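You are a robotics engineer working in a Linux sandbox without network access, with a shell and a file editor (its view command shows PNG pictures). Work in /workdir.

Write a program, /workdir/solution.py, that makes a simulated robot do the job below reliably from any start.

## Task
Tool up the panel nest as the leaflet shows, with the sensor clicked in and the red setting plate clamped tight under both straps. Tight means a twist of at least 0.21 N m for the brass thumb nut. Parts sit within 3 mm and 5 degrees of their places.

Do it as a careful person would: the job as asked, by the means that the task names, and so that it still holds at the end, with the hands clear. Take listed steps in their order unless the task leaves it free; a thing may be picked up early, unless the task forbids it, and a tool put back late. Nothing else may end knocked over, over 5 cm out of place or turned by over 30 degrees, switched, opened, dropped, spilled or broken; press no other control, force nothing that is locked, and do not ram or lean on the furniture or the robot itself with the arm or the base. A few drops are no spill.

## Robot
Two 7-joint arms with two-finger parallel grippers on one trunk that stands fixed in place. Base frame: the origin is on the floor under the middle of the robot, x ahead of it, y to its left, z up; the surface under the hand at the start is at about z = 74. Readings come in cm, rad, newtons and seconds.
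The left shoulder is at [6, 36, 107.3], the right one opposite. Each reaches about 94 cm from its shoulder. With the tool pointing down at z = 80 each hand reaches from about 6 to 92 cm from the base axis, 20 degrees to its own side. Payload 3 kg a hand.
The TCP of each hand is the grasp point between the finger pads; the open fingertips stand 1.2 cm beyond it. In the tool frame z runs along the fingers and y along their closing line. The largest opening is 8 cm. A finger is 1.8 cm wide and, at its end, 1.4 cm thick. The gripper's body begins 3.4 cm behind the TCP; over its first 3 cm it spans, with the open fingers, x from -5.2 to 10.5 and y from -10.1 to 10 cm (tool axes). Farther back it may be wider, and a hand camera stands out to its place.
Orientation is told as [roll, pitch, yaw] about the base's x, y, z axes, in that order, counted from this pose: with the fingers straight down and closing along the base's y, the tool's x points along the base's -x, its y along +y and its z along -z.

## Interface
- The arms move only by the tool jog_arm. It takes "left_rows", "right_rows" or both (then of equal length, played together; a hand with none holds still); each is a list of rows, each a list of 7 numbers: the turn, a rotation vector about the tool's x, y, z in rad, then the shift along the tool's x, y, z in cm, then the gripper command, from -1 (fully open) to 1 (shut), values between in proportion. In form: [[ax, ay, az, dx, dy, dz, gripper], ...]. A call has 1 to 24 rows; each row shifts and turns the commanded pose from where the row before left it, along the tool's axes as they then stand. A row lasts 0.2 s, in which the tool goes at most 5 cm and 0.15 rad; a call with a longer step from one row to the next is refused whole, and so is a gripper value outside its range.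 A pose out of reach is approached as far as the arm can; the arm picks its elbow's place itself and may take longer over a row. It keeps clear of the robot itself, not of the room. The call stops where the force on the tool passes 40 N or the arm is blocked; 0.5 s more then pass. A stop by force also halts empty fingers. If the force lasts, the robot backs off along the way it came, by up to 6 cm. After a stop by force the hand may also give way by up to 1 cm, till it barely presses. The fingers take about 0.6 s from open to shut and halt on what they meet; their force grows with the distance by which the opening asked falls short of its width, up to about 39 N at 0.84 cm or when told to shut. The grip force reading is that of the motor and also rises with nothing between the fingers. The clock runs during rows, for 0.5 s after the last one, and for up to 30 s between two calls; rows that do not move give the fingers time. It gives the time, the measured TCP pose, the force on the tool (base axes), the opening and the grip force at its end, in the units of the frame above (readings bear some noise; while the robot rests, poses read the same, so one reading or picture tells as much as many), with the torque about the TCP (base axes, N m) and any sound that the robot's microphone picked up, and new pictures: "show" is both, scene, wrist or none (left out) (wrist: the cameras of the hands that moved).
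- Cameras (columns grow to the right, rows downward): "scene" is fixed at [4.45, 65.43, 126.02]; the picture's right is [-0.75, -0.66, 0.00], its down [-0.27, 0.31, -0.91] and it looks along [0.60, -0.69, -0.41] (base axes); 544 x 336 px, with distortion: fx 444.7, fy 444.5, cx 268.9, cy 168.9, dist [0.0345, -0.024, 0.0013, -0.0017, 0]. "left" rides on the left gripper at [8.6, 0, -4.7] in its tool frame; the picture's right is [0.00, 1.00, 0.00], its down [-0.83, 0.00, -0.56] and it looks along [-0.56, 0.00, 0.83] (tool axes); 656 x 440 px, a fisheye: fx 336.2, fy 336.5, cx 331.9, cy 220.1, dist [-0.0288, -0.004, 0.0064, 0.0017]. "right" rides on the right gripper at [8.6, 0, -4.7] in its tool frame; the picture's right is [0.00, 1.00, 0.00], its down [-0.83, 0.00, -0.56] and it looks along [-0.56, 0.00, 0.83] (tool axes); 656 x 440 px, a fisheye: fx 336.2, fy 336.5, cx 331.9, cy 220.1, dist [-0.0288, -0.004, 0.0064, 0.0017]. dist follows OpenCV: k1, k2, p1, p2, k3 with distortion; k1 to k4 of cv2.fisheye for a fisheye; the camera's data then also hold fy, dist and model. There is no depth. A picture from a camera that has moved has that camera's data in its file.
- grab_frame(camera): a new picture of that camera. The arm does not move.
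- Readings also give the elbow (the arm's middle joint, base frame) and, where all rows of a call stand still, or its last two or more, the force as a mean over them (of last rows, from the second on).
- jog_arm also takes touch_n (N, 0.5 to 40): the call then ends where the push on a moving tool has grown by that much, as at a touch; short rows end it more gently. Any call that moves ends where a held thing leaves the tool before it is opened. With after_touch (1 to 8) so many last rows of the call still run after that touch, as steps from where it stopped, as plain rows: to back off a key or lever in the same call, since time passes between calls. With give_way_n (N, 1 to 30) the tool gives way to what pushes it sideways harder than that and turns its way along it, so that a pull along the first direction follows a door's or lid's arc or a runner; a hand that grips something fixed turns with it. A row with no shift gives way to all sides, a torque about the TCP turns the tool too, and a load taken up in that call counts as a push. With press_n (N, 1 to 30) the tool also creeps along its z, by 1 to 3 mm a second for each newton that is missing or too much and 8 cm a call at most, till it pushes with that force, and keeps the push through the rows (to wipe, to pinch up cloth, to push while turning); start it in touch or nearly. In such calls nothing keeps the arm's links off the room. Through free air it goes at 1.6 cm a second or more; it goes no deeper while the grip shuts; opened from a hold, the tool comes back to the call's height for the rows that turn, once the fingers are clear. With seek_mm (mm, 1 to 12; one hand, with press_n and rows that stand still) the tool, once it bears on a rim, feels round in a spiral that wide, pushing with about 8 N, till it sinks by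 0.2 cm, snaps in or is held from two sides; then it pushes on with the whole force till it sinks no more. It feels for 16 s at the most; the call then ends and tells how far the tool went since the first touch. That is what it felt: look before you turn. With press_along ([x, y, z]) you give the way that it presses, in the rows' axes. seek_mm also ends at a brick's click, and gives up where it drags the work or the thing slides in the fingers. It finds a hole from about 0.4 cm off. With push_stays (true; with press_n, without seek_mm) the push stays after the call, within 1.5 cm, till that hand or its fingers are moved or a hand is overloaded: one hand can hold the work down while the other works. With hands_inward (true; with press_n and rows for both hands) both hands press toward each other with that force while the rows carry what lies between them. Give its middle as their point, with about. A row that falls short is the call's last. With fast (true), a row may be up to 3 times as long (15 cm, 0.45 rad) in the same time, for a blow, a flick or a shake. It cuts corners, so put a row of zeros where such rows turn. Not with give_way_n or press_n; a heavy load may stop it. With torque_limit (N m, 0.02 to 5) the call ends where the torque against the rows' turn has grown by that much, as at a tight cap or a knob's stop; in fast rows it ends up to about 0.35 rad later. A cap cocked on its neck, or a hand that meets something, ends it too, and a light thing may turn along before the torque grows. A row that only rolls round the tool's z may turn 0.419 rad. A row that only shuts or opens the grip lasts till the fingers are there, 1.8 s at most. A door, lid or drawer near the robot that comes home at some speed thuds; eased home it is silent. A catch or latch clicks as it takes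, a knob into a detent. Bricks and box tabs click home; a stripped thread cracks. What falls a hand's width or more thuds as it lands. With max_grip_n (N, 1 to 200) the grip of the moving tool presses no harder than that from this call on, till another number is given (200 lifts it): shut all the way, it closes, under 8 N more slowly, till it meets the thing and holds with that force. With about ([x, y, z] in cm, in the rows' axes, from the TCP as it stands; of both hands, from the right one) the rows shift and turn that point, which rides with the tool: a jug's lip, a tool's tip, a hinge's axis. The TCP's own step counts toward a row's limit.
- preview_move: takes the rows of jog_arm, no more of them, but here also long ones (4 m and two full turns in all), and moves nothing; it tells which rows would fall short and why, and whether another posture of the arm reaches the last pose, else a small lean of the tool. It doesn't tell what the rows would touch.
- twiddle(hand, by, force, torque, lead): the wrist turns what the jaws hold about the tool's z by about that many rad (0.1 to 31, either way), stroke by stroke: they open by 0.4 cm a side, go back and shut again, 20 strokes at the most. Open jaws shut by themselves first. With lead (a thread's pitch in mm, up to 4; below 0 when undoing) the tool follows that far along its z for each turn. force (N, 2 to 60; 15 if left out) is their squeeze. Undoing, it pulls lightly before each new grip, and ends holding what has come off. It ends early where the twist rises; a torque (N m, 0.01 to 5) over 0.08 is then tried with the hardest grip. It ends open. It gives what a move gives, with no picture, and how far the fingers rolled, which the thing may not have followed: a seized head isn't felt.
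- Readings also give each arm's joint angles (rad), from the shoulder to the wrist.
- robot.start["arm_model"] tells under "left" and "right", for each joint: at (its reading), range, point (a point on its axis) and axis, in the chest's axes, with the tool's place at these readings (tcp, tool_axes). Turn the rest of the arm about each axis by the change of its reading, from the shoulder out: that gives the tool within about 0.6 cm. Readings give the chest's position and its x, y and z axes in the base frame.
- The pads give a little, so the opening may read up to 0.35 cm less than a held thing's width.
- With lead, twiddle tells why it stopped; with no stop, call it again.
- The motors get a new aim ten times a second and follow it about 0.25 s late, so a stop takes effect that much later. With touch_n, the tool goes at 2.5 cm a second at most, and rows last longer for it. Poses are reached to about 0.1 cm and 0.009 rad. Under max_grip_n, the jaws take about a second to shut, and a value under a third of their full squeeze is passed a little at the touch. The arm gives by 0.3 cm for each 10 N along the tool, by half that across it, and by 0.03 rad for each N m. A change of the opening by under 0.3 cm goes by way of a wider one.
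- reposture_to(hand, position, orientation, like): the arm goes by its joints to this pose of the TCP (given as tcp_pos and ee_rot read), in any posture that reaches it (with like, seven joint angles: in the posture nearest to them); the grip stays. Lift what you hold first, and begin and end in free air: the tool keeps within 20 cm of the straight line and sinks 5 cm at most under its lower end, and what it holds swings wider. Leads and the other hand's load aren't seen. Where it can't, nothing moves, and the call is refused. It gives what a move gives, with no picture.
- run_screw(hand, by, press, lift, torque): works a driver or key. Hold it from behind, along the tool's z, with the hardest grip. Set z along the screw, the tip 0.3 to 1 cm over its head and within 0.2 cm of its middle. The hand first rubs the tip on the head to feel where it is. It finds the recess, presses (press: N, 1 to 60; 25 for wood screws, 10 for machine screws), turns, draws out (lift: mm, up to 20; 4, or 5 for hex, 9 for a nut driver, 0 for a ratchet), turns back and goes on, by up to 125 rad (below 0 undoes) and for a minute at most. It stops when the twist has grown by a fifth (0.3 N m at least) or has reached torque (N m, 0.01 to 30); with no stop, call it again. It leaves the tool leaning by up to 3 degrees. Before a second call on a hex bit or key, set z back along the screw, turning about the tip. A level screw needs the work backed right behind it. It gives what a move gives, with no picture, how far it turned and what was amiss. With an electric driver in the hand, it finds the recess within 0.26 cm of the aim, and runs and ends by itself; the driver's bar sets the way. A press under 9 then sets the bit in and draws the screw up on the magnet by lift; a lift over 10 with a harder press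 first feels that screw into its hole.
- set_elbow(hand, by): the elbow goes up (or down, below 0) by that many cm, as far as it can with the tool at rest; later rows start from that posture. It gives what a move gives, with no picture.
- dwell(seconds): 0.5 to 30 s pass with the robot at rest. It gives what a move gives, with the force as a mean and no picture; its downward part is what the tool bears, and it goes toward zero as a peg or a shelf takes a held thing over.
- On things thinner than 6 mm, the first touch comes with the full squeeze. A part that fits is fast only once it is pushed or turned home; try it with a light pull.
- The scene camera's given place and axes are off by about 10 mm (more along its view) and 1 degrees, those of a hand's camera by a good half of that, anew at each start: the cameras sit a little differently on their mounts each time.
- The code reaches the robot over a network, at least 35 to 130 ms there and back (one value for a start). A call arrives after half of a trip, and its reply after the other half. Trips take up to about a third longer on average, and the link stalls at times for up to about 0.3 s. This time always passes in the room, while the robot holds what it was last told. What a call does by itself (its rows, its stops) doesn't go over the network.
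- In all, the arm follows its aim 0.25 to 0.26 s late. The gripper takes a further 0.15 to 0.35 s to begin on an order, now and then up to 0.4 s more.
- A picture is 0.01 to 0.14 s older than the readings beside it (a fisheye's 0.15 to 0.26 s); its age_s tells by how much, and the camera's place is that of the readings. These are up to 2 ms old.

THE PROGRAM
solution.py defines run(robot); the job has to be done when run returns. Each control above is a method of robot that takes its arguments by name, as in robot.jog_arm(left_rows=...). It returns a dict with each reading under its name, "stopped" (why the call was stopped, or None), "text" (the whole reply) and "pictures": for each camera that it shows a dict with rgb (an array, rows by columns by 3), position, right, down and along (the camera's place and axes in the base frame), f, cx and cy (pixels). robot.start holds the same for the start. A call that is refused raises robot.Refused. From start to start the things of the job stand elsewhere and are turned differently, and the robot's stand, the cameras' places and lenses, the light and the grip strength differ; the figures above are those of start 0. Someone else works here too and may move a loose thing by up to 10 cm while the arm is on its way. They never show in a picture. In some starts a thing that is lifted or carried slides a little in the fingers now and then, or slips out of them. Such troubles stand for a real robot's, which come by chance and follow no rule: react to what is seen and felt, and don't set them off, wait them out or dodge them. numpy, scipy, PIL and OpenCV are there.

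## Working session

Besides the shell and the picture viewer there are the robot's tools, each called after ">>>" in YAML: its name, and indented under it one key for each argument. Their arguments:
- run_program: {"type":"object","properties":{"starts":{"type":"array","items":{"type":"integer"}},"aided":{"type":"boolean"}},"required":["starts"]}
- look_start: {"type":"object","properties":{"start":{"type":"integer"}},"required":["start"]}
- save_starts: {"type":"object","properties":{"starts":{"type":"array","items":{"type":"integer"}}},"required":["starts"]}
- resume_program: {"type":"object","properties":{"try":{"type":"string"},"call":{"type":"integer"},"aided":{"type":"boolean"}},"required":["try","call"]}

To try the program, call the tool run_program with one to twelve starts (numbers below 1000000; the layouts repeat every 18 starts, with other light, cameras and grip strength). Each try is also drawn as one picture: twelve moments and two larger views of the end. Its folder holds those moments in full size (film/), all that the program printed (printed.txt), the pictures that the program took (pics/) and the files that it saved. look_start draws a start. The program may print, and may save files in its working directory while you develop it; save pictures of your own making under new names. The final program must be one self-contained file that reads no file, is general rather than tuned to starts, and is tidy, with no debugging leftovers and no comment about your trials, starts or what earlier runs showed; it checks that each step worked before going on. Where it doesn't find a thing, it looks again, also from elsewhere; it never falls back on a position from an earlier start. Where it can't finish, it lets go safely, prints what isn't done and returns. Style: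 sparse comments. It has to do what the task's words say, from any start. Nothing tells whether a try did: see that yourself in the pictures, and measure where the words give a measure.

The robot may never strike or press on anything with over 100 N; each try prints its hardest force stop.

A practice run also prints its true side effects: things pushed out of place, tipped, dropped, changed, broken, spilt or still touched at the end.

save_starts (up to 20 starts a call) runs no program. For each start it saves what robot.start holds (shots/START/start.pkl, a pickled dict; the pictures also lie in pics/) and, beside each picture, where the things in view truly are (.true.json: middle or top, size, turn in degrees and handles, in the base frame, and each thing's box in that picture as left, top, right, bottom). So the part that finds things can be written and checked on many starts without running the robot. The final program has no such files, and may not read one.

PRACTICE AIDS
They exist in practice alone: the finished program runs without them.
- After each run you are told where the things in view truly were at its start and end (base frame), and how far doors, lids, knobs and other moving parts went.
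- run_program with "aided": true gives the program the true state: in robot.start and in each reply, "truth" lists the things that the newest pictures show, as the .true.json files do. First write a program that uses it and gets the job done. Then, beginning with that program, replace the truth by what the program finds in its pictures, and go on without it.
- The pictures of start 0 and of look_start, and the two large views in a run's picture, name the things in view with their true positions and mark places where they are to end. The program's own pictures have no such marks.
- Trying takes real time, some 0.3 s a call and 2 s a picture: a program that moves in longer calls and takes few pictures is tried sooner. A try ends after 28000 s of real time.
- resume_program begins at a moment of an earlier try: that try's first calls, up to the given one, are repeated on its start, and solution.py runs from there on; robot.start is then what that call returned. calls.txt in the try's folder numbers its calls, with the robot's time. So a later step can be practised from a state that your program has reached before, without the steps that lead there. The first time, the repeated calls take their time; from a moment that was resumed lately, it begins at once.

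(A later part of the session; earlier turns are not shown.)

View /workdir/pics/a.png

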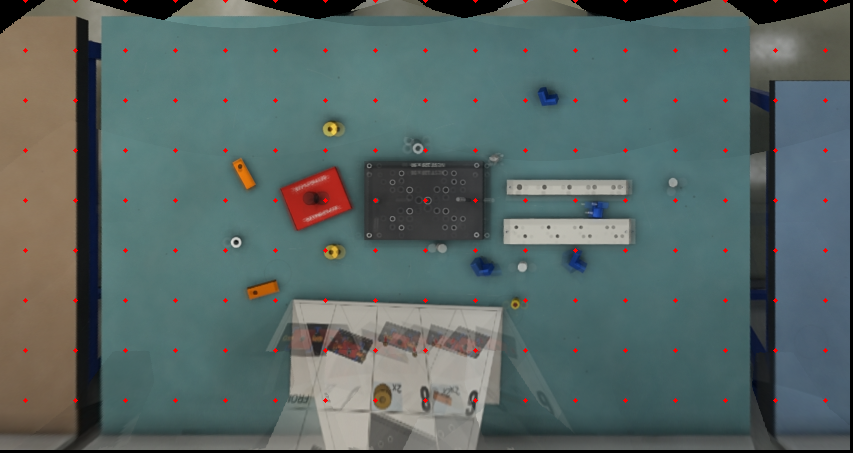

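```bash
cd /workdir && ls -la . src dev runs && wc -l src/*.py dev/*.py && cat src/a_geom.py src/b_parts.py
```

```text
.:
total 52
drwxr-xr-x  8 agent agent  4096 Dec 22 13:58 .
drwxr-xr-x 22 root  root   4096 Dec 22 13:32 ..
drwxr-xr-x  2 agent agent  4096 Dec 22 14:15 dev
drwxr-xr-x  2 agent agent  4096 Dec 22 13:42 pics
drwxr-xr-x 17 agent agent  4096 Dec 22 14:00 runs
drwxr-xr-x 20 agent agent  4096 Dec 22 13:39 shots
-rw-r--r--  1 agent agent 13315 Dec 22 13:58 solution.py
drwxr-xr-x  2 agent agent  4096 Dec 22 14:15 src
drwxr-xr-x  3 agent agent  4096 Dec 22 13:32 start0
-rw-r--r--  1 agent agent   273 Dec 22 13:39 truth.py

dev:
total 96
drwxr-xr-x 2 agent agent  4096 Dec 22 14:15 .
drwxr-xr-x 8 agent agent  4096 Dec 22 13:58 ..
-rw-r--r-- 1 agent agent  3314 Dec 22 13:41 base0.py
-rw-r--r-- 1 agent agent  2858 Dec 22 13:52 cal0.py
-rw-r--r-- 1 agent agent  2689 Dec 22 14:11 dims.py
-rw-r--r-- 1 agent agent   851 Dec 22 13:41 e1.py
-rw-r--r-- 1 agent agent  1326 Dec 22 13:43 e2.py
-rw-r--r-- 1 agent agent  2117 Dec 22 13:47 e3.py
-rw-r--r-- 1 agent agent   757 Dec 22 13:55 e4.py
-rw-r--r-- 1 agent agent 23455 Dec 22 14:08 fits.pkl
-rw-r--r-- 1 agent agent  2115 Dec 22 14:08 load.py
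-rw-r--r-- 1 agent agent  1584 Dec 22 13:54 meas.py
-rw-r--r-- 1 agent agent   823 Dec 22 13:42 mont.py
-rw-r--r-- 1 agent agent   841 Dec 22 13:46 sm.py
-rw-r--r-- 1 agent agent   912 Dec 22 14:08 t1.py
-rw-r--r-- 1 agent agent   681 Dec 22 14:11 t2.py
-rw-r--r-- 1 agent agent  1453 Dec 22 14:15 t3.py
-rw-r--r-- 1 agent agent  6298 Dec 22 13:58 tmp_arm.py

runs:
total 68
drwxr-xr-x 17 agent agent 4096 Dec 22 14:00 .
drwxr-xr-x  8 agent agent 4096 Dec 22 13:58 ..
drwxr-xr-x  3 agent agent 4096 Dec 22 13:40 002_start15
drwxr-xr-x  4 agent agent 4096 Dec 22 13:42 003_start0
drwxr-xr-x  4 agent agent 4096 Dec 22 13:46 004_start0
drwxr-xr-x  4 agent agent 4096 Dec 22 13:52 005_start0
drwxr-xr-x  4 agent agent 4096 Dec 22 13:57 006_start0
drwxr-xr-x  4 agent agent 4096 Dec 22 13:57 006_start1
drwxr-xr-x  4 agent agent 4096 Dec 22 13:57 006_start2
drwxr-xr-x  4 agent agent 4096 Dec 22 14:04 007_start0
drwxr-xr-x  4 agent agent 4096 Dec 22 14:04 007_start11
drwxr-xr-x  4 agent agent 4096 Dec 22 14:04 007_start13
drwxr-xr-x  4 agent agent 4096 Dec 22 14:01 007_start14
drwxr-xr-x  4 agent agent 4096 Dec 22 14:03 007_start15
drwxr-xr-x  4 agent agent 4096 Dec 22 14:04 007_start16
drwxr-xr-x  4 agent agent 4096 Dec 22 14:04 007_start4
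drwxr-xr-x  4 agent agent 4096 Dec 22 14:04 007_start8

src:
total 52
drwxr-xr-x 2 agent agent 4096 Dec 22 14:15 .
drwxr-xr-x 8 agent agent 4096 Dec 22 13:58 ..
-rw-r--r-- 1 agent agent 2015 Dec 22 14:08 a_geom.py
-rw-r--r-- 1 agent agent 9266 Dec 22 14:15 b_parts.py
-rw-r--r-- 1 agent agent 6722 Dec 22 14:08 c_cam.py
-rw-r--r-- 1 agent agent 8478 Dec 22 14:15 d_fit.py
-rw-r--r-- 1 agent agent 6860 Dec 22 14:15 e_bench.py
   93 src/a_geom.py
  190 src/b_parts.py
  152 src/c_cam.py
  157 src/d_fit.py
  117 src/e_bench.py
   69 dev/base0.py
   53 dev/cal0.py
   40 dev/dims.py
   17 dev/e1.py
   32 dev/e2.py
   34 dev/e3.py
   14 dev/e4.py
   36 dev/load.py
   25 dev/meas.py
   17 dev/mont.py
   17 dev/sm.py
   17 dev/t1.py
    9 dev/t2.py
   26 dev/t3.py
  114 dev/tmp_arm.py
 1229 total
"""Tools up the panel nest: sensor, shoes, locators, setting plate, risers, straps, thumb nuts.

Lengths are in cm, angles in rad, poses are 4 x 4 matrices in the base frame.
"""
from dataclasses import dataclass, field
from functools import cached_property, lru_cache
from itertools import combinations, product

import cv2
import numpy as np
from scipy import ndimage
from scipy.optimize import least_squares
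from scipy.spatial import ConvexHull
from scipy.spatial.transform import Rotation

PI = np.pi
X, Y, Z = np.eye(3)
DOWN = np.diag([-1.0, 1.0, -1.0])


class Trouble(Exception):
    """A step did not work out."""


# ---------------------------------------------------------------- geometry

def norm(v):
    return np.linalg.norm(v, axis=-1)


def unit(v):
    v = np.asarray(v, float)
    return v / (norm(v)[..., None] + 1e-12)


def turn(vector):
    return cv2.Rodrigues(np.asarray(vector, float))[0]


def turn_of(R):
    return Rotation.from_matrix(R[:3, :3]).as_rotvec()


def angle(a, b):
    return np.arccos(np.clip(unit(a) @ unit(b), -1, 1))


def swing(a, b):
    """The shortest rotation vector that takes direction a to direction b."""
    axis = np.cross(a, b)
    if norm(axis) < 1e-7:
        axis = np.cross(a, X if abs(a[0]) < 0.9 else Y)
    return unit(axis) * angle(a, b)


def wrap(a):
    return (a + PI) % (2 * PI) - PI


def pose(R=None, p=(0, 0, 0)):
    T = np.eye(4)
    if R is not None:
        T[:3, :3] = R[:3, :3]
    T[:3, 3] = p
    return T


def inv(T):
    return pose(T[:3, :3].T, -T[:3, 3] @ T[:3, :3])


def apply(T, points):
    return np.asarray(points, float) @ T[:3, :3].T + T[:3, 3]


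def shifted(T, by):
    return pose(T, T[:3, 3] + by)


def turned(T, vector, about):
    R = turn(vector)
    return pose(R, about - R @ about) @ T


def heading(T):
    return np.arctan2(T[1, 0], T[0, 0])


def circle(radius, z, at=(0, 0), n=40):
    a = np.arange(n) * 2 * PI / n
    return np.c_[at[0] + radius * np.cos(a), at[1] + radius * np.sin(a), np.full(n, z)]


class Solid:
    """A convex body. `tinted` says that it shows the colour by which its part is found."""

    def __init__(self, corners, tinted=True):
        self.corners, self.tinted = np.asarray(corners, float), tinted
        self.hull = ConvexHull(self.corners)
        self.planes = np.unique(self.hull.equations.round(5), axis=0)
        self.middle = (self.corners.min(0) + self.corners.max(0)) / 2
        self.radius = norm(self.corners - self.middle).max()

    def distance(self, points):
        return (points @ self.planes[:, :3].T + self.planes[:, 3]).max(-1)

    def entry(self, eye, rays):
        """The multiple of each ray at which it enters the body; infinite where it passes by."""
        rate = rays @ self.planes[:, :3].T
        at = -(self.planes[:, :3] @ eye + self.planes[:, 3]) / np.where(abs(rate) < 1e-9, 1e-9, rate)
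        enter = np.where(rate <= -1e-9, at, 0).max(-1)
        return np.where(enter < np.where(rate > -1e-9, at, np.inf).min(-1), enter, np.inf)

    def edges(self, spacing):
        """Rows of: a point on an edge, the edge's direction, the normals of its two faces."""
        faces, normals = self.hull.simplices, self.hull.equations[:, :3]
        rows = []
        for i, neighbours in enumerate(self.hull.neighbors):
            for k, j in enumerate(neighbours):
                if i < j and normals[i] @ normals[j] < 0.9999:
                    a, b = self.corners[np.delete(faces[i], k)]
                    n = max(1, int(norm(b - a) / spacing))
                    rows += [(a + (b - a) * (m + 0.5) / n, unit(b - a), normals[i], normals[j]) for m in range(n)]
        return np.array(rows)

    def skin(self, spacing):
        """Points spread over the surface."""
        points = [self.corners]
        for a, b, c in self.corners[self.hull.simplices]:
            n = int(2 * max(norm(a - b), norm(b - c), norm(c - a)) / spacing) + 1
            points.append([a + ((b - a) * i + (c - a) * j) / n for i in range(n + 1) for j in range(n + 1 - i)])
        points = np.vstack(points)
        thinned = points[np.unique((points / spacing).round(), axis=0, return_index=True)[1]]
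        return np.vstack([thinned, self.edges(spacing)[:, 0]])


def box(xs, ys, zs, tinted=True):
    return Solid(list(product(xs, ys, zs)), tinted)


def rod(radius, z0, z1, at=(0, 0), bevel=0.0, tinted=True):
    rings = {(radius - bevel, z0), (radius, z0 + bevel), (radius, z1 - bevel), (radius - bevel, z1)}
    return Solid(np.vstack([circle(r, z, at, 36 if radius > 0.6 else 16) for r, z in sorted(rings)]), tinted)


TINTED, PLAIN, BORE = range(3)


@dataclass(eq=False)
class Kind:
    """A sort of thing. Its frame has z up and its origin on the face on which it is seated."""
    name: str
    colour: str
    solids: list
    rests: list = field(default_factory=lambda: [-Z])  # which way is down when it lies loose
    bores: list = field(default_factory=list)  # dark discs round the z axis: radius, z, facing
    round: bool = False
    spacing: float = 0.15

    def __post_init__(self):
        edges = [solid.edges(self.spacing) for solid in self.solids]
        self.edges = np.vstack(edges)
        self.sorts = np.concatenate([np.full(len(e), TINTED if s.tinted else PLAIN)
                                     for e, s in zip(edges, self.solids)])
        self.corners = np.vstack([solid.corners for solid in self.solids])
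        self.low, self.high = self.corners.min(0), self.corners.max(0)
        self.middle = np.mean([solid.middle for solid in self.solids if solid.tinted], 0)
        self.radius = norm(self.corners - self.middle).max()

    @cached_property
    def skin(self):
        return np.vstack([solid.skin(min(1.0, 2.5 * self.spacing)) for solid in self.solids])

    @cached_property
    def slices(self):
        """Patches of the surface, small enough to stay convex in a fisheye picture."""
        patches = []
        for points in (solid.skin(0.8) for solid in self.solids):
            for cell in np.unique((points / 6).round(), axis=0):
                patches.append(points[abs(points - 6 * cell).max(1) < 4])
        return patches

    def distance(self, points):
        return np.min([solid.distance(points) for solid in self.solids], 0)

    def entry(self, eye, rays):
        return np.min([solid.entry(eye, rays) for solid in self.solids], 0)

    def outline(self, eye):
        """The contour seen from `eye`: its points, their outward directions and their sorts."""
        points, along, first, second = self.edges.transpose(1, 0, 2)
        sight = points - eye
        rim = ((first * sight).sum(1) < 0) != ((second * sight).sum(1) < 0)
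        out = unit(np.cross(along[rim], sight[rim]))
        out *= np.sign((out * (first + second)[rim]).sum(1))[:, None]
        points, sorts = points[rim], self.sorts[rim]
        for radius, z, facing in self.bores:
            if facing * unit(eye - z * Z)[2] > 0.3:
                points = np.vstack([points, circle(radius, z + 0.01 * facing, n=20)])
                out, sorts = np.vstack([out, circle(1, 0, n=20)]), np.r_[sorts, [BORE] * 20]
        shown = np.ones(len(points), bool)
        for solid in self.solids:
            entry = solid.entry(eye, points + 0.03 * out - eye)
            alike = sorts == (TINTED if solid.tinted else PLAIN)
            shown &= np.where(alike, np.isinf(entry), entry > 1)
        return points[shown], out[shown], sorts[shown]

    def resting(self, R, over, level):
        """Its pose with orientation R, its middle above `over` and its lowest point on `level`."""
        p = np.r_[over[:2] - (R @ self.middle)[:2], level - (self.corners @ R[2]).min()]
        return pose(R, p)


@dataclass(eq=False)
class Thing:
    kind: Kind
    T: np.ndarray
    score: float = 1.0

    @property
    def middle(self):
        return apply(self.T, self.kind.middle)

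    @property
    def tilt(self):
        return angle(self.T[:3, 2], Z)

    @property
    def lowest(self):
        return apply(self.T, self.kind.corners)[:, 2].min()

    def gap(self, points, horizon=2.0):
        """The least distance from the points, counted up to the horizon."""
        near = apply(inv(self.T), points)
        near = near[((near > self.kind.low - horizon) & (near < self.kind.high + horizon)).all(-1)]
        return self.kind.distance(near).min(initial=horizon)


# ---------------------------------------------------------------- the parts and the nest

LEG = np.array([(x, y, z) for x, z in ((0.02, 0.02), (1.18, 0.02), (1.18, 1.98), (0.37, 1.98), (0.02, 1.7))
                for y in (-1.78, 1.18)])
DOWELS = (0.6, -1.1), (-1.1, 0.6)

SENSOR = Kind("sensor", "yellow", [rod(0.8, 0, 1.0, bevel=0.06), rod(0.5, -1.0, 0, bevel=0.08, tinted=False)],
              [-Z, Z, X], [(0.44, 1.0, 1)], round=True)
SHOE = Kind("lifter shoe", "pale", [rod(0.85, 0, 1.2, bevel=0.08), rod(0.4, -1.1, 0, bevel=0.08, tinted=False)],
            [-Z, Z, X], round=True)
LOCATOR = Kind("corner locator", "blue",
               [Solid(LEG), Solid(LEG[:, [1, 0, 2]])] + [rod(0.28, -1.0, 0, at, 0.08, False) for at in DOWELS],
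               [unit([0.332, 0.332, -0.883]), X, Y, unit([-1, -1, 0]), Z, -Z])
PLATE = Kind("setting plate", "red", [box((-4.5, 4.5), (-6, 6), (0, 0.8)), rod(0.6, 0.8, 1.6, tinted=False),
                                      rod(1.26, 1.6, 3.22, bevel=0.2, tinted=False)], spacing=0.3)
RISER = Kind("clamp riser", "pale", [rod(0.98, 2.05, 2.1), rod(1.0, 0, 2.02, tinted=False)],
             [-Z, X], [(0.5, 2.1, 1), (0.5, 0, -1)], round=True)
STRAP = Kind("strap clamp", "orange", [box((-1.39, 4.59), (-1, 1), (0.02, 0.97))],
             [-Z, Y], [(0.46, 0.98, 1), (0.46, 0, -1)], spacing=0.2)
NUT = Kind("thumb nut", "yellow", [rod(1.4, 0.6, 1.8, bevel=0.1), rod(0.75, 0, 0.6)],
           [-Z, Z, X, unit([1, 0, -1])], [(0.45, 1.8, 1), (0.45, 0, -1)], round=True)
KINDS = SENSOR, SHOE, LOCATOR, PLATE, RISER, STRAP, NUT

NEST_HEIGHT, STUD_AT, STUD_TOP = 2.0, 9.5, 4.6
NEST_HOLES = np.array([(0, 0, 0)] + [(a * x, b * y, 0) for x, y in ((2.0, 3.4), (3.43, 6.62), (5.12, 4.93))
                                     for a, b in product((1, -1), repeat=2)])
NEST = Kind("nest", "dark", [box((-7.5, 7.5), (-12, 12), (-NEST_HEIGHT, 0))], spacing=2)
SCREW = Kind("screw", "pale", [rod(0.5, 0, 0.35)])
STUD = Kind("stud", "pale", [rod(0.4, 0, STUD_TOP)])
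RACKS = Kind("racks", "pale", [box((-3.95, -1.05), (16.4, 40.5), (-NEST_HEIGHT, -0.5)),
                               box((3.6, 8.5), (15.8, 41.1), (-NEST_HEIGHT, -0.5))], spacing=2)
LEAFLET = Kind("leaflet", "pale",
               [Solid([(x, y, z) for x, z in side for y in (-half, half)]) for half, side in
                ((21, ((0, 0), (14.5, 26.5), (0.3, 0))), (20.5, ((0.6, 0), (13, 22.5), (19.3, 0))))], spacing=1)


def fingers(opening):
    """Both fingers in the tool's frame: pad, shank and root of each."""
    sections = (((0.87, 0, 1.45, 1.2), (0.87, 0, 1.5, -0.52)),
                ((0.9, 0.95, 1.5, -0.52), (1.05, 1.75, 2.65, -2.3)),
                ((1.05, 1.1, 2.65, -2.3), (1.05, 1.1, 2.65, -3.4)))
    return [Solid([(s * x, side * (opening / 2 + y), z) for x, inner, outer, z in section
                   for s in (-1, 1) for y in (inner, outer)]) for side in (-1, 1) for section in sections]
```

```bash
cd /workdir && cat src/c_cam.py src/d_fit.py
```

```text
# ---------------------------------------------------------------- cameras

CAMERA_MOUNT = pose(np.array([[0, -0.8271, -0.562], [1, 0, 0], [0, -0.562, 0.8271]]), (8.6, 0, -4.7))


class View:
    """A picture of a hand's fisheye camera, with the hand's pose at that moment."""

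    def __init__(self, arm, picture):
        self.arm, self.tool, self.opening = arm, arm.T, arm.opening
        self.rgb = np.ascontiguousarray(picture["rgb"], np.uint8)
        self.focal = np.array([picture["f"], picture.get("fy", picture["f"])])
        self.middle = np.array([picture["cx"], picture["cy"]])
        self.lens = np.r_[np.asarray(picture["dist"], float)[3::-1], 1.0]
        self.fixtures, self.tints, self.tellings = [], {}, {}

    @property
    def T(self):
        return self.tool @ self.arm.mount

    @property
    def eye(self):
        return self.T[:3, 3]

    @cached_property
    def image(self):
        return balanced(self.rgb)

    @cached_property
    def free(self):
        """1 where neither the hand itself nor the lens's rim hides the room."""
        rows, columns = np.indices(self.rgb.shape[:2])
        mask = (np.hypot(columns - self.middle[0], rows - self.middle[1]) < 0.53 * self.rgb.shape[1]).astype(np.uint8)
        mask[[0, -1]] = mask[:, [0, -1]] = 0
        for solid in fingers(self.opening):
            self.blank(mask, apply(self.tool, solid.corners))
        return cv2.erode(mask, np.ones((5, 5))).astype(np.float32)

    def blank(self, mask, points):
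        points = points[unit(points - self.eye) @ self.T[:3, 2] > 0.2]
        if len(points) > 2:
            cv2.fillConvexPoly(mask, cv2.convexHull(self.project(points).round().astype(np.int32)), 0)

    def tint(self, colour):
        if colour not in self.tints:
            self.tints[colour] = tint_map(self.image, colour)
        return self.tints[colour]

    def telling(self, colour):
        """1 where that colour would mean a part, 0 where a fixture or the hand may show it."""
        pale = colour == "pale"
        if pale not in self.tellings:
            mask = np.ones(self.rgb.shape[:2], np.uint8)
            for fixture in self.fixtures:
                if fixture.kind is LEAFLET or pale and fixture.kind.colour == "pale":
                    for piece in fixture.kind.slices:
                        self.blank(mask, apply(fixture.T, piece))
            self.tellings[pale] = cv2.erode(mask, np.ones((5, 5))) * self.free
        return self.tellings[pale]

    def project(self, points):
        q = apply(inv(self.T), points)
        r = np.hypot(q[..., 0], q[..., 1]) + 1e-12
        t = np.minimum(np.arctan2(r, q[..., 2]), 1.6)
        return q[..., :2] * (t * np.polyval(self.lens, t * t) / r)[..., None] * self.focal + self.middle

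    def rays(self, pixels):
        xy = (np.asarray(pixels, float) - self.middle) / self.focal
        t = d = norm(xy) + 1e-12
        for _ in range(6):
            t = d / np.polyval(self.lens, t * t)
        local = np.concatenate([xy * (np.sin(t) / d)[..., None], np.cos(t)[..., None]], -1)
        return local @ self.T[:3, :3].T

    def on_level(self, pixels, z):
        rays = self.rays(pixels)
        return self.eye + rays * ((z - self.eye[2]) / np.minimum(rays[..., 2], -1e-3))[..., None]


def sample(image, pixels, method=cv2.INTER_LINEAR):
    pixels = np.asarray(pixels, np.float32)
    if pixels.ndim == 2:
        return sample(image, pixels[None], method)[0]
    return cv2.remap(image, pixels[..., 0], pixels[..., 1], method)


def peak_offset(before, top, after):
    return np.clip(0.5 * (before - after) / np.minimum(before - 2 * top + after, -1e-9), -1, 1)


def find_rings(view, middle, span, step):
    """Middles of the bright rings that lie on the level of `middle`, within `span` of it."""
    ticks = np.arange(-span, span, step)
    grid = np.stack([*np.meshgrid(ticks, ticks, indexing="ij"), np.zeros((len(ticks),) * 2)], -1) + middle
    grey = sample(view.rgb, view.project(grid), cv2.INTER_CUBIC).mean(-1).astype(np.float32)
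    n = int(round(1.1 / step))
    r = np.hypot(*np.mgrid[-n:n + 1, -n:n + 1]) * step
    match = np.max([cv2.matchTemplate(grey, np.exp(-((r - r0) / 0.13) ** 2).astype(np.float32),
                                      cv2.TM_CCOEFF_NORMED) for r0 in (0.45, 0.55, 0.67)], 0)
    contrast = (ndimage.maximum_filter(grey, 2 * n) - ndimage.uniform_filter(grey, 2 * n))[n:-n, n:-n]
    tops = (match == ndimage.maximum_filter(match, n)) & (match > 0.6) & (contrast > 15)
    i, j = np.nonzero(tops[1:-1, 1:-1])
    i, j = i + 1, j + 1
    rings = grid[i + n, j + n]
    rings[:, 0] += step * peak_offset(match[i - 1, j], match[i, j], match[i + 1, j])
    rings[:, 1] += step * peak_offset(match[i, j - 1], match[i, j], match[i, j + 1])
    return rings


def match_holes(rings, facing=0.0):
    """Pairs rings with the nest's holes: (hole numbers, their rings, the nest's pose), or None."""
    seen = rings[:, 0] + 1j * rings[:, 1]
    holes = NEST_HOLES[:, 0] + 1j * NEST_HOLES[:, 1]
    best = None
    for middle, other, hole in product(seen, seen, holes[1:5]):
        factor = (other - middle) / hole
        if abs(abs(factor) - 1) > 0.15 or abs(wrap(np.angle(factor) - facing)) > PI / 2:
            continue
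        gaps = abs(middle + factor * holes[:, None] - seen)
        found = np.nonzero(gaps.min(1) < 0.35)[0]
        score = len(found) - gaps.min(1)[found].mean()
        if len(found) >= 9 and (best is None or score > best[0]):
            T = pose(turn(Z * np.angle(factor)), (middle.real, middle.imag, rings[0, 2]))
            best = score, found, rings[gaps.argmin(1)[found]], T
    return best and best[1:]


def calibrate(views, arms, nest):
    """Fits the nest's pose and both cameras' mounts to the holes; gives the pose and each arm's view count."""
    sightings = []
    for view in views:
        match = match_holes(find_rings(view, nest[:3, 3], 11, 0.06), heading(nest))
        if match:
            sightings.append((view, NEST_HOLES[match[0]], view.project(match[1])))
    if not sightings:
        raise Trouble("the nest's holes were not seen")

    def unpack(x):
        for arm, e in zip(arms, x[4:].reshape(-1, 6)):
            arm.mount = CAMERA_MOUNT @ pose(turn(e[3:] / 50), e[:3])
        return pose(turn(Z * x[3]), x[:3])

    def misses(x):
        T = unpack(x)
        return np.concatenate([(view.project(apply(T, holes)) - pixels).ravel()
                               for view, holes, pixels in sightings] + [0.1 * x[4:]])

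    first = np.r_[nest[:3, 3], heading(nest), np.zeros(6 * len(arms))]
    fit = least_squares(misses, first, loss="soft_l1", f_scale=0.3)
    return unpack(fit.x), [sum(s[0].arm is arm for s in sightings) for arm in arms]


# ---------------------------------------------------------------- finding things in pictures

LEVEL_MOVES = np.eye(6)[[0, 1, 2, 5]]


def ramp(value, zero, one):
    return np.clip((value - zero) / (one - zero), 0, 1)


def balanced(rgb):
    """The picture with its colours scaled so that the bench mat always looks the same."""
    rgb = cv2.GaussianBlur(rgb.astype(np.float32), (0, 0), 0.6) + 1
    r, g, b = rgb[::4, ::4].reshape(-1, 3).T
    mat = (g > 1.18 * r) & (b > 1.1 * r) & (b < 1.3 * g) & (g > 40)
    seen = np.median(np.c_[r, g, b][mat], 0) if mat.sum() > 200 else np.array([85, 118, 118])
    return rgb * (np.array([0.72, 1, 1]) / seen).astype(np.float32)


def tint_map(image, colour):
    """How well each pixel shows the colour, from 0 to 1."""
    r, g, b = image.transpose(2, 0, 1)
    if colour == "blue":
        return ramp(b / g, 1.25, 1.6) * ramp(b - r, 0.12, 0.25)
    if colour == "pale":
        return ramp(r / g, 0.8, 0.9) * ramp(np.minimum(r, b), 0.62, 0.85) * ramp(abs(r / b - 1), 0.45, 0.3)
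    warm = ramp(b / np.maximum(r, g), 0.7, 0.5) * ramp(np.maximum(r, g) - b, 0.08, 0.18)
    hue = (g - b) / np.maximum(r - b, 0.01)
    if colour == "red":
        return warm * ramp(hue, 0.25, 0.15)
    if colour == "orange":
        return warm * ramp(hue, 0.2, 0.3) * ramp(hue, 0.66, 0.6)
    return warm * ramp(hue, 0.56, 0.62)


def contour(thing, view, others):
    """The unhidden contour of a thing in a view: points, outward steps, sorts, pixels, pixel normals."""
    points, out, sorts = thing.kind.outline(apply(inv(thing.T), view.eye))
    points, out = apply(thing.T, points), out @ thing.T[:3, :3].T
    pixels = view.project(points)
    shown = sample(view.free, pixels, cv2.INTER_NEAREST) > 0
    sight = unit(thing.middle - view.eye)
    for other in others:
        if norm(np.cross(other.middle - view.eye, sight)) < other.kind.radius + thing.kind.radius:
            shown &= other.kind.entry(apply(inv(other.T), view.eye), (points - view.eye) @ other.T[:3, :3]) > 0.97
    points, out, sorts, pixels = points[shown], out[shown], sorts[shown], pixels[shown]
    along = np.where((sorts == BORE)[:, None], np.cross(out, thing.T[:3, 2]), unit(np.cross(out, points - view.eye)))
    normals = unit(view.project(points + 0.01 * along) - pixels)[:, ::-1] * (1, -1)
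    normals *= np.sign((normals * (view.project(points + 0.01 * out) - pixels)).sum(1))[:, None]
    return points, sorts, pixels, normals


def seek_edges(thing, view, others, reach):
    """Looks across the contour, `reach` cm to either side, for the picture's edges.

    Gives the contour's points, each one's pixel shift per cm of motion, the edge's offset in pixels,
    its strength, and how much the picture could tell there.
    """
    points, sorts, pixels, normals = contour(thing, view, others)
    if not len(points):
        return np.zeros((0, 3)), np.zeros((0, 3)), *np.zeros((3, 0))
    width = max(2.0, reach * view.focal[0] / norm(thing.middle - view.eye))
    steps = np.arange(-int(width) - 3, int(width) + 4.0)
    line = pixels[:, None] + normals[:, None] * steps[:, None]
    colour = thing.kind.colour
    rgb, tint, telling = sample(view.image, line), sample(view.tint(colour), line), sample(view.telling(colour), line)
    slope = norm(rgb[:, 3:-1] - rgb[:, 1:-3])
    fitting = np.where((sorts == TINTED)[:, None], tint[:, :-4] * (1 - tint[:, 4:] * (0.5 + 0.5 * telling[:, 4:])), 1)
    crest = (slope[:, 1:-1] >= slope[:, :-2]) & (slope[:, 1:-1] > slope[:, 2:])
    strength = (slope / (slope + 0.1) * np.minimum(1, 1.6 * fitting))[:, 1:-1] * crest * (slope[:, 1:-1] > 0.06)
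    n, best = np.arange(len(points)), (strength * np.exp(-0.5 * (steps[3:-3] / width) ** 2)).argmax(1)
    offsets = steps[3:-3][best] + peak_offset(slope[n, best], slope[n, best + 1], slope[n, best + 2])
    rates = ((view.project(points[:, None] + 0.01 * np.eye(3)) - pixels[:, None]) * normals[:, None]).sum(-1) / 0.01
    worth = np.choose(sorts, [0.3 + 0.7 * telling[:, len(steps) // 2 + 2], 0.3, 0.7])
    return points, rates, offsets, strength[n, best], worth


def refine(thing, views, others, reaches=(0.4, 0.3, 0.2, 0.15, 0.1, 0.1, 0.07), freedoms=None):
    """Moves the thing's model onto the edges in the views. `freedoms` are the allowed twists about its middle."""
    freedoms = np.eye(6) if freedoms is None else np.asarray(freedoms)
    thing = Thing(thing.kind, thing.T, 0.0)
    for reach in reaches:
        found = [seek_edges(thing, view, others, reach) for view in views]
        points, rates, offsets, strength, worth = map(np.concatenate, zip(*found))
        if (strength * worth).sum() < 5:
            return thing
        J = np.c_[rates, np.cross(points - thing.middle, rates)] @ freedoms.T
        scale = np.maximum(0.5, 0.3 * reach * norm(rates))
        step = np.zeros(len(freedoms))
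        for loosening in (3, 1.5, 1):
            weights = strength ** 2 * worth / (1 + ((offsets - J @ step) / (loosening * scale)) ** 2)
            step = np.linalg.solve((J.T * weights) @ J + 40 * np.eye(len(step)), (J.T * weights) @ offsets)
        twist = step @ freedoms
        thing.T = shifted(turned(thing.T, twist[3:], thing.middle), twist[:3])
    thing.score = agreement(thing, views, others)
    return thing


def agreement(thing, views, others):
    """The share of the thing's contour that the views confirm."""
    found = [seek_edges(thing, view, others, 0.07) for view in views]
    _, rates, offsets, strength, worth = map(np.concatenate, zip(*found))
    near = np.exp(-0.5 * (offsets / np.maximum(0.9, 0.05 * norm(rates))) ** 2)
    return (near * ramp(strength, 0.1, 0.55) * worth).sum() / (worth.sum() + 3)


def resting_poses(kind, over, level):
    for down in kind.rests:
        R = turn(swing(down, -Z))
        yaws = [0] if kind.round and abs(down[2]) > 0.99 else np.arange(24) * PI / 12
        for yaw in yaws:
            yield kind.resting(turn(Z * yaw) @ R, over, level)


def slide_to_colour(thing, views, others):
    """Slides the model on its level to where its contour best encloses its colour."""
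    span = 0.35 * thing.kind.radius + 0.2
    shifts = np.array([(x, y, 0) for x, y in product(np.linspace(-span, span, 9), repeat=2)])
    total, count = np.zeros(len(shifts)), 10
    for view in views:
        _, sorts, pixels, normals = contour(thing, view, others)
        if not (sorts == TINTED).any():
            continue
        gap = normals[sorts == TINTED] * max(1.5, 0.2 * span * view.focal[0] / norm(thing.middle - view.eye))
        pixels = pixels[sorts == TINTED] + (view.project(thing.middle + shifts) - view.project(thing.middle))[:, None]
        tint, telling = view.tint(thing.kind.colour), view.telling(thing.kind.colour)
        total += ((sample(tint, pixels - gap) - sample(tint, pixels + gap)) * sample(telling, pixels + gap)).sum(1)
        count += len(gap)
    return Thing(thing.kind, shifted(thing.T, shifts[total.argmax()]), total.max() / count)


def recognise(colour, spot, level, views, others):
    """The part of that colour, in whatever way it lies, that best explains what is seen at the spot."""
    fits = []
    for kind in (kind for kind in KINDS if kind.colour == colour):
        guesses = sorted((slide_to_colour(Thing(kind, T), views[:3], others)
                          for T in resting_poses(kind, spot, level)), key=lambda guess: -guess.score)
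        kept = []
        for guess in guesses:
            if guess.score > max(0.12, 0.6 * guesses[0].score) and len(kept) < 7 and \
                    all(norm(turn_of(inv(guess.T) @ other.T)) > 0.7 for other in kept):
                kept.append(guess)
        fits += [refine(guess, views, others, np.array([4, 3, 2, 1.5, 1, 1, 0.7]) * max(0.1, 0.03 * kind.radius))
                 for guess in kept]
    return max((settled(fit, level, views, others) for fit in fits), key=lambda fit: fit.score, default=None)


def settled(fit, level, views, others):
    """The fit laid exactly as such a part rests on the level, where the views allow that."""
    down = min(apply(pose(fit.T), fit.kind.rests), key=lambda d: d[2])
    if angle(down, -Z) < 0.25:
        flat = Thing(fit.kind, turned(fit.T, swing(down, -Z), fit.middle))
        flat = refine(flat, views, others, (0.15, 0.1, 0.07), LEVEL_MOVES)
        if flat.score > fit.score - 0.06 and abs(flat.lowest - level) < 0.3:
            return flat
    return Thing(fit.kind, fit.T, fit.score - 0.06 - 0.5 * max(0, level - 0.2 - fit.lowest))
```

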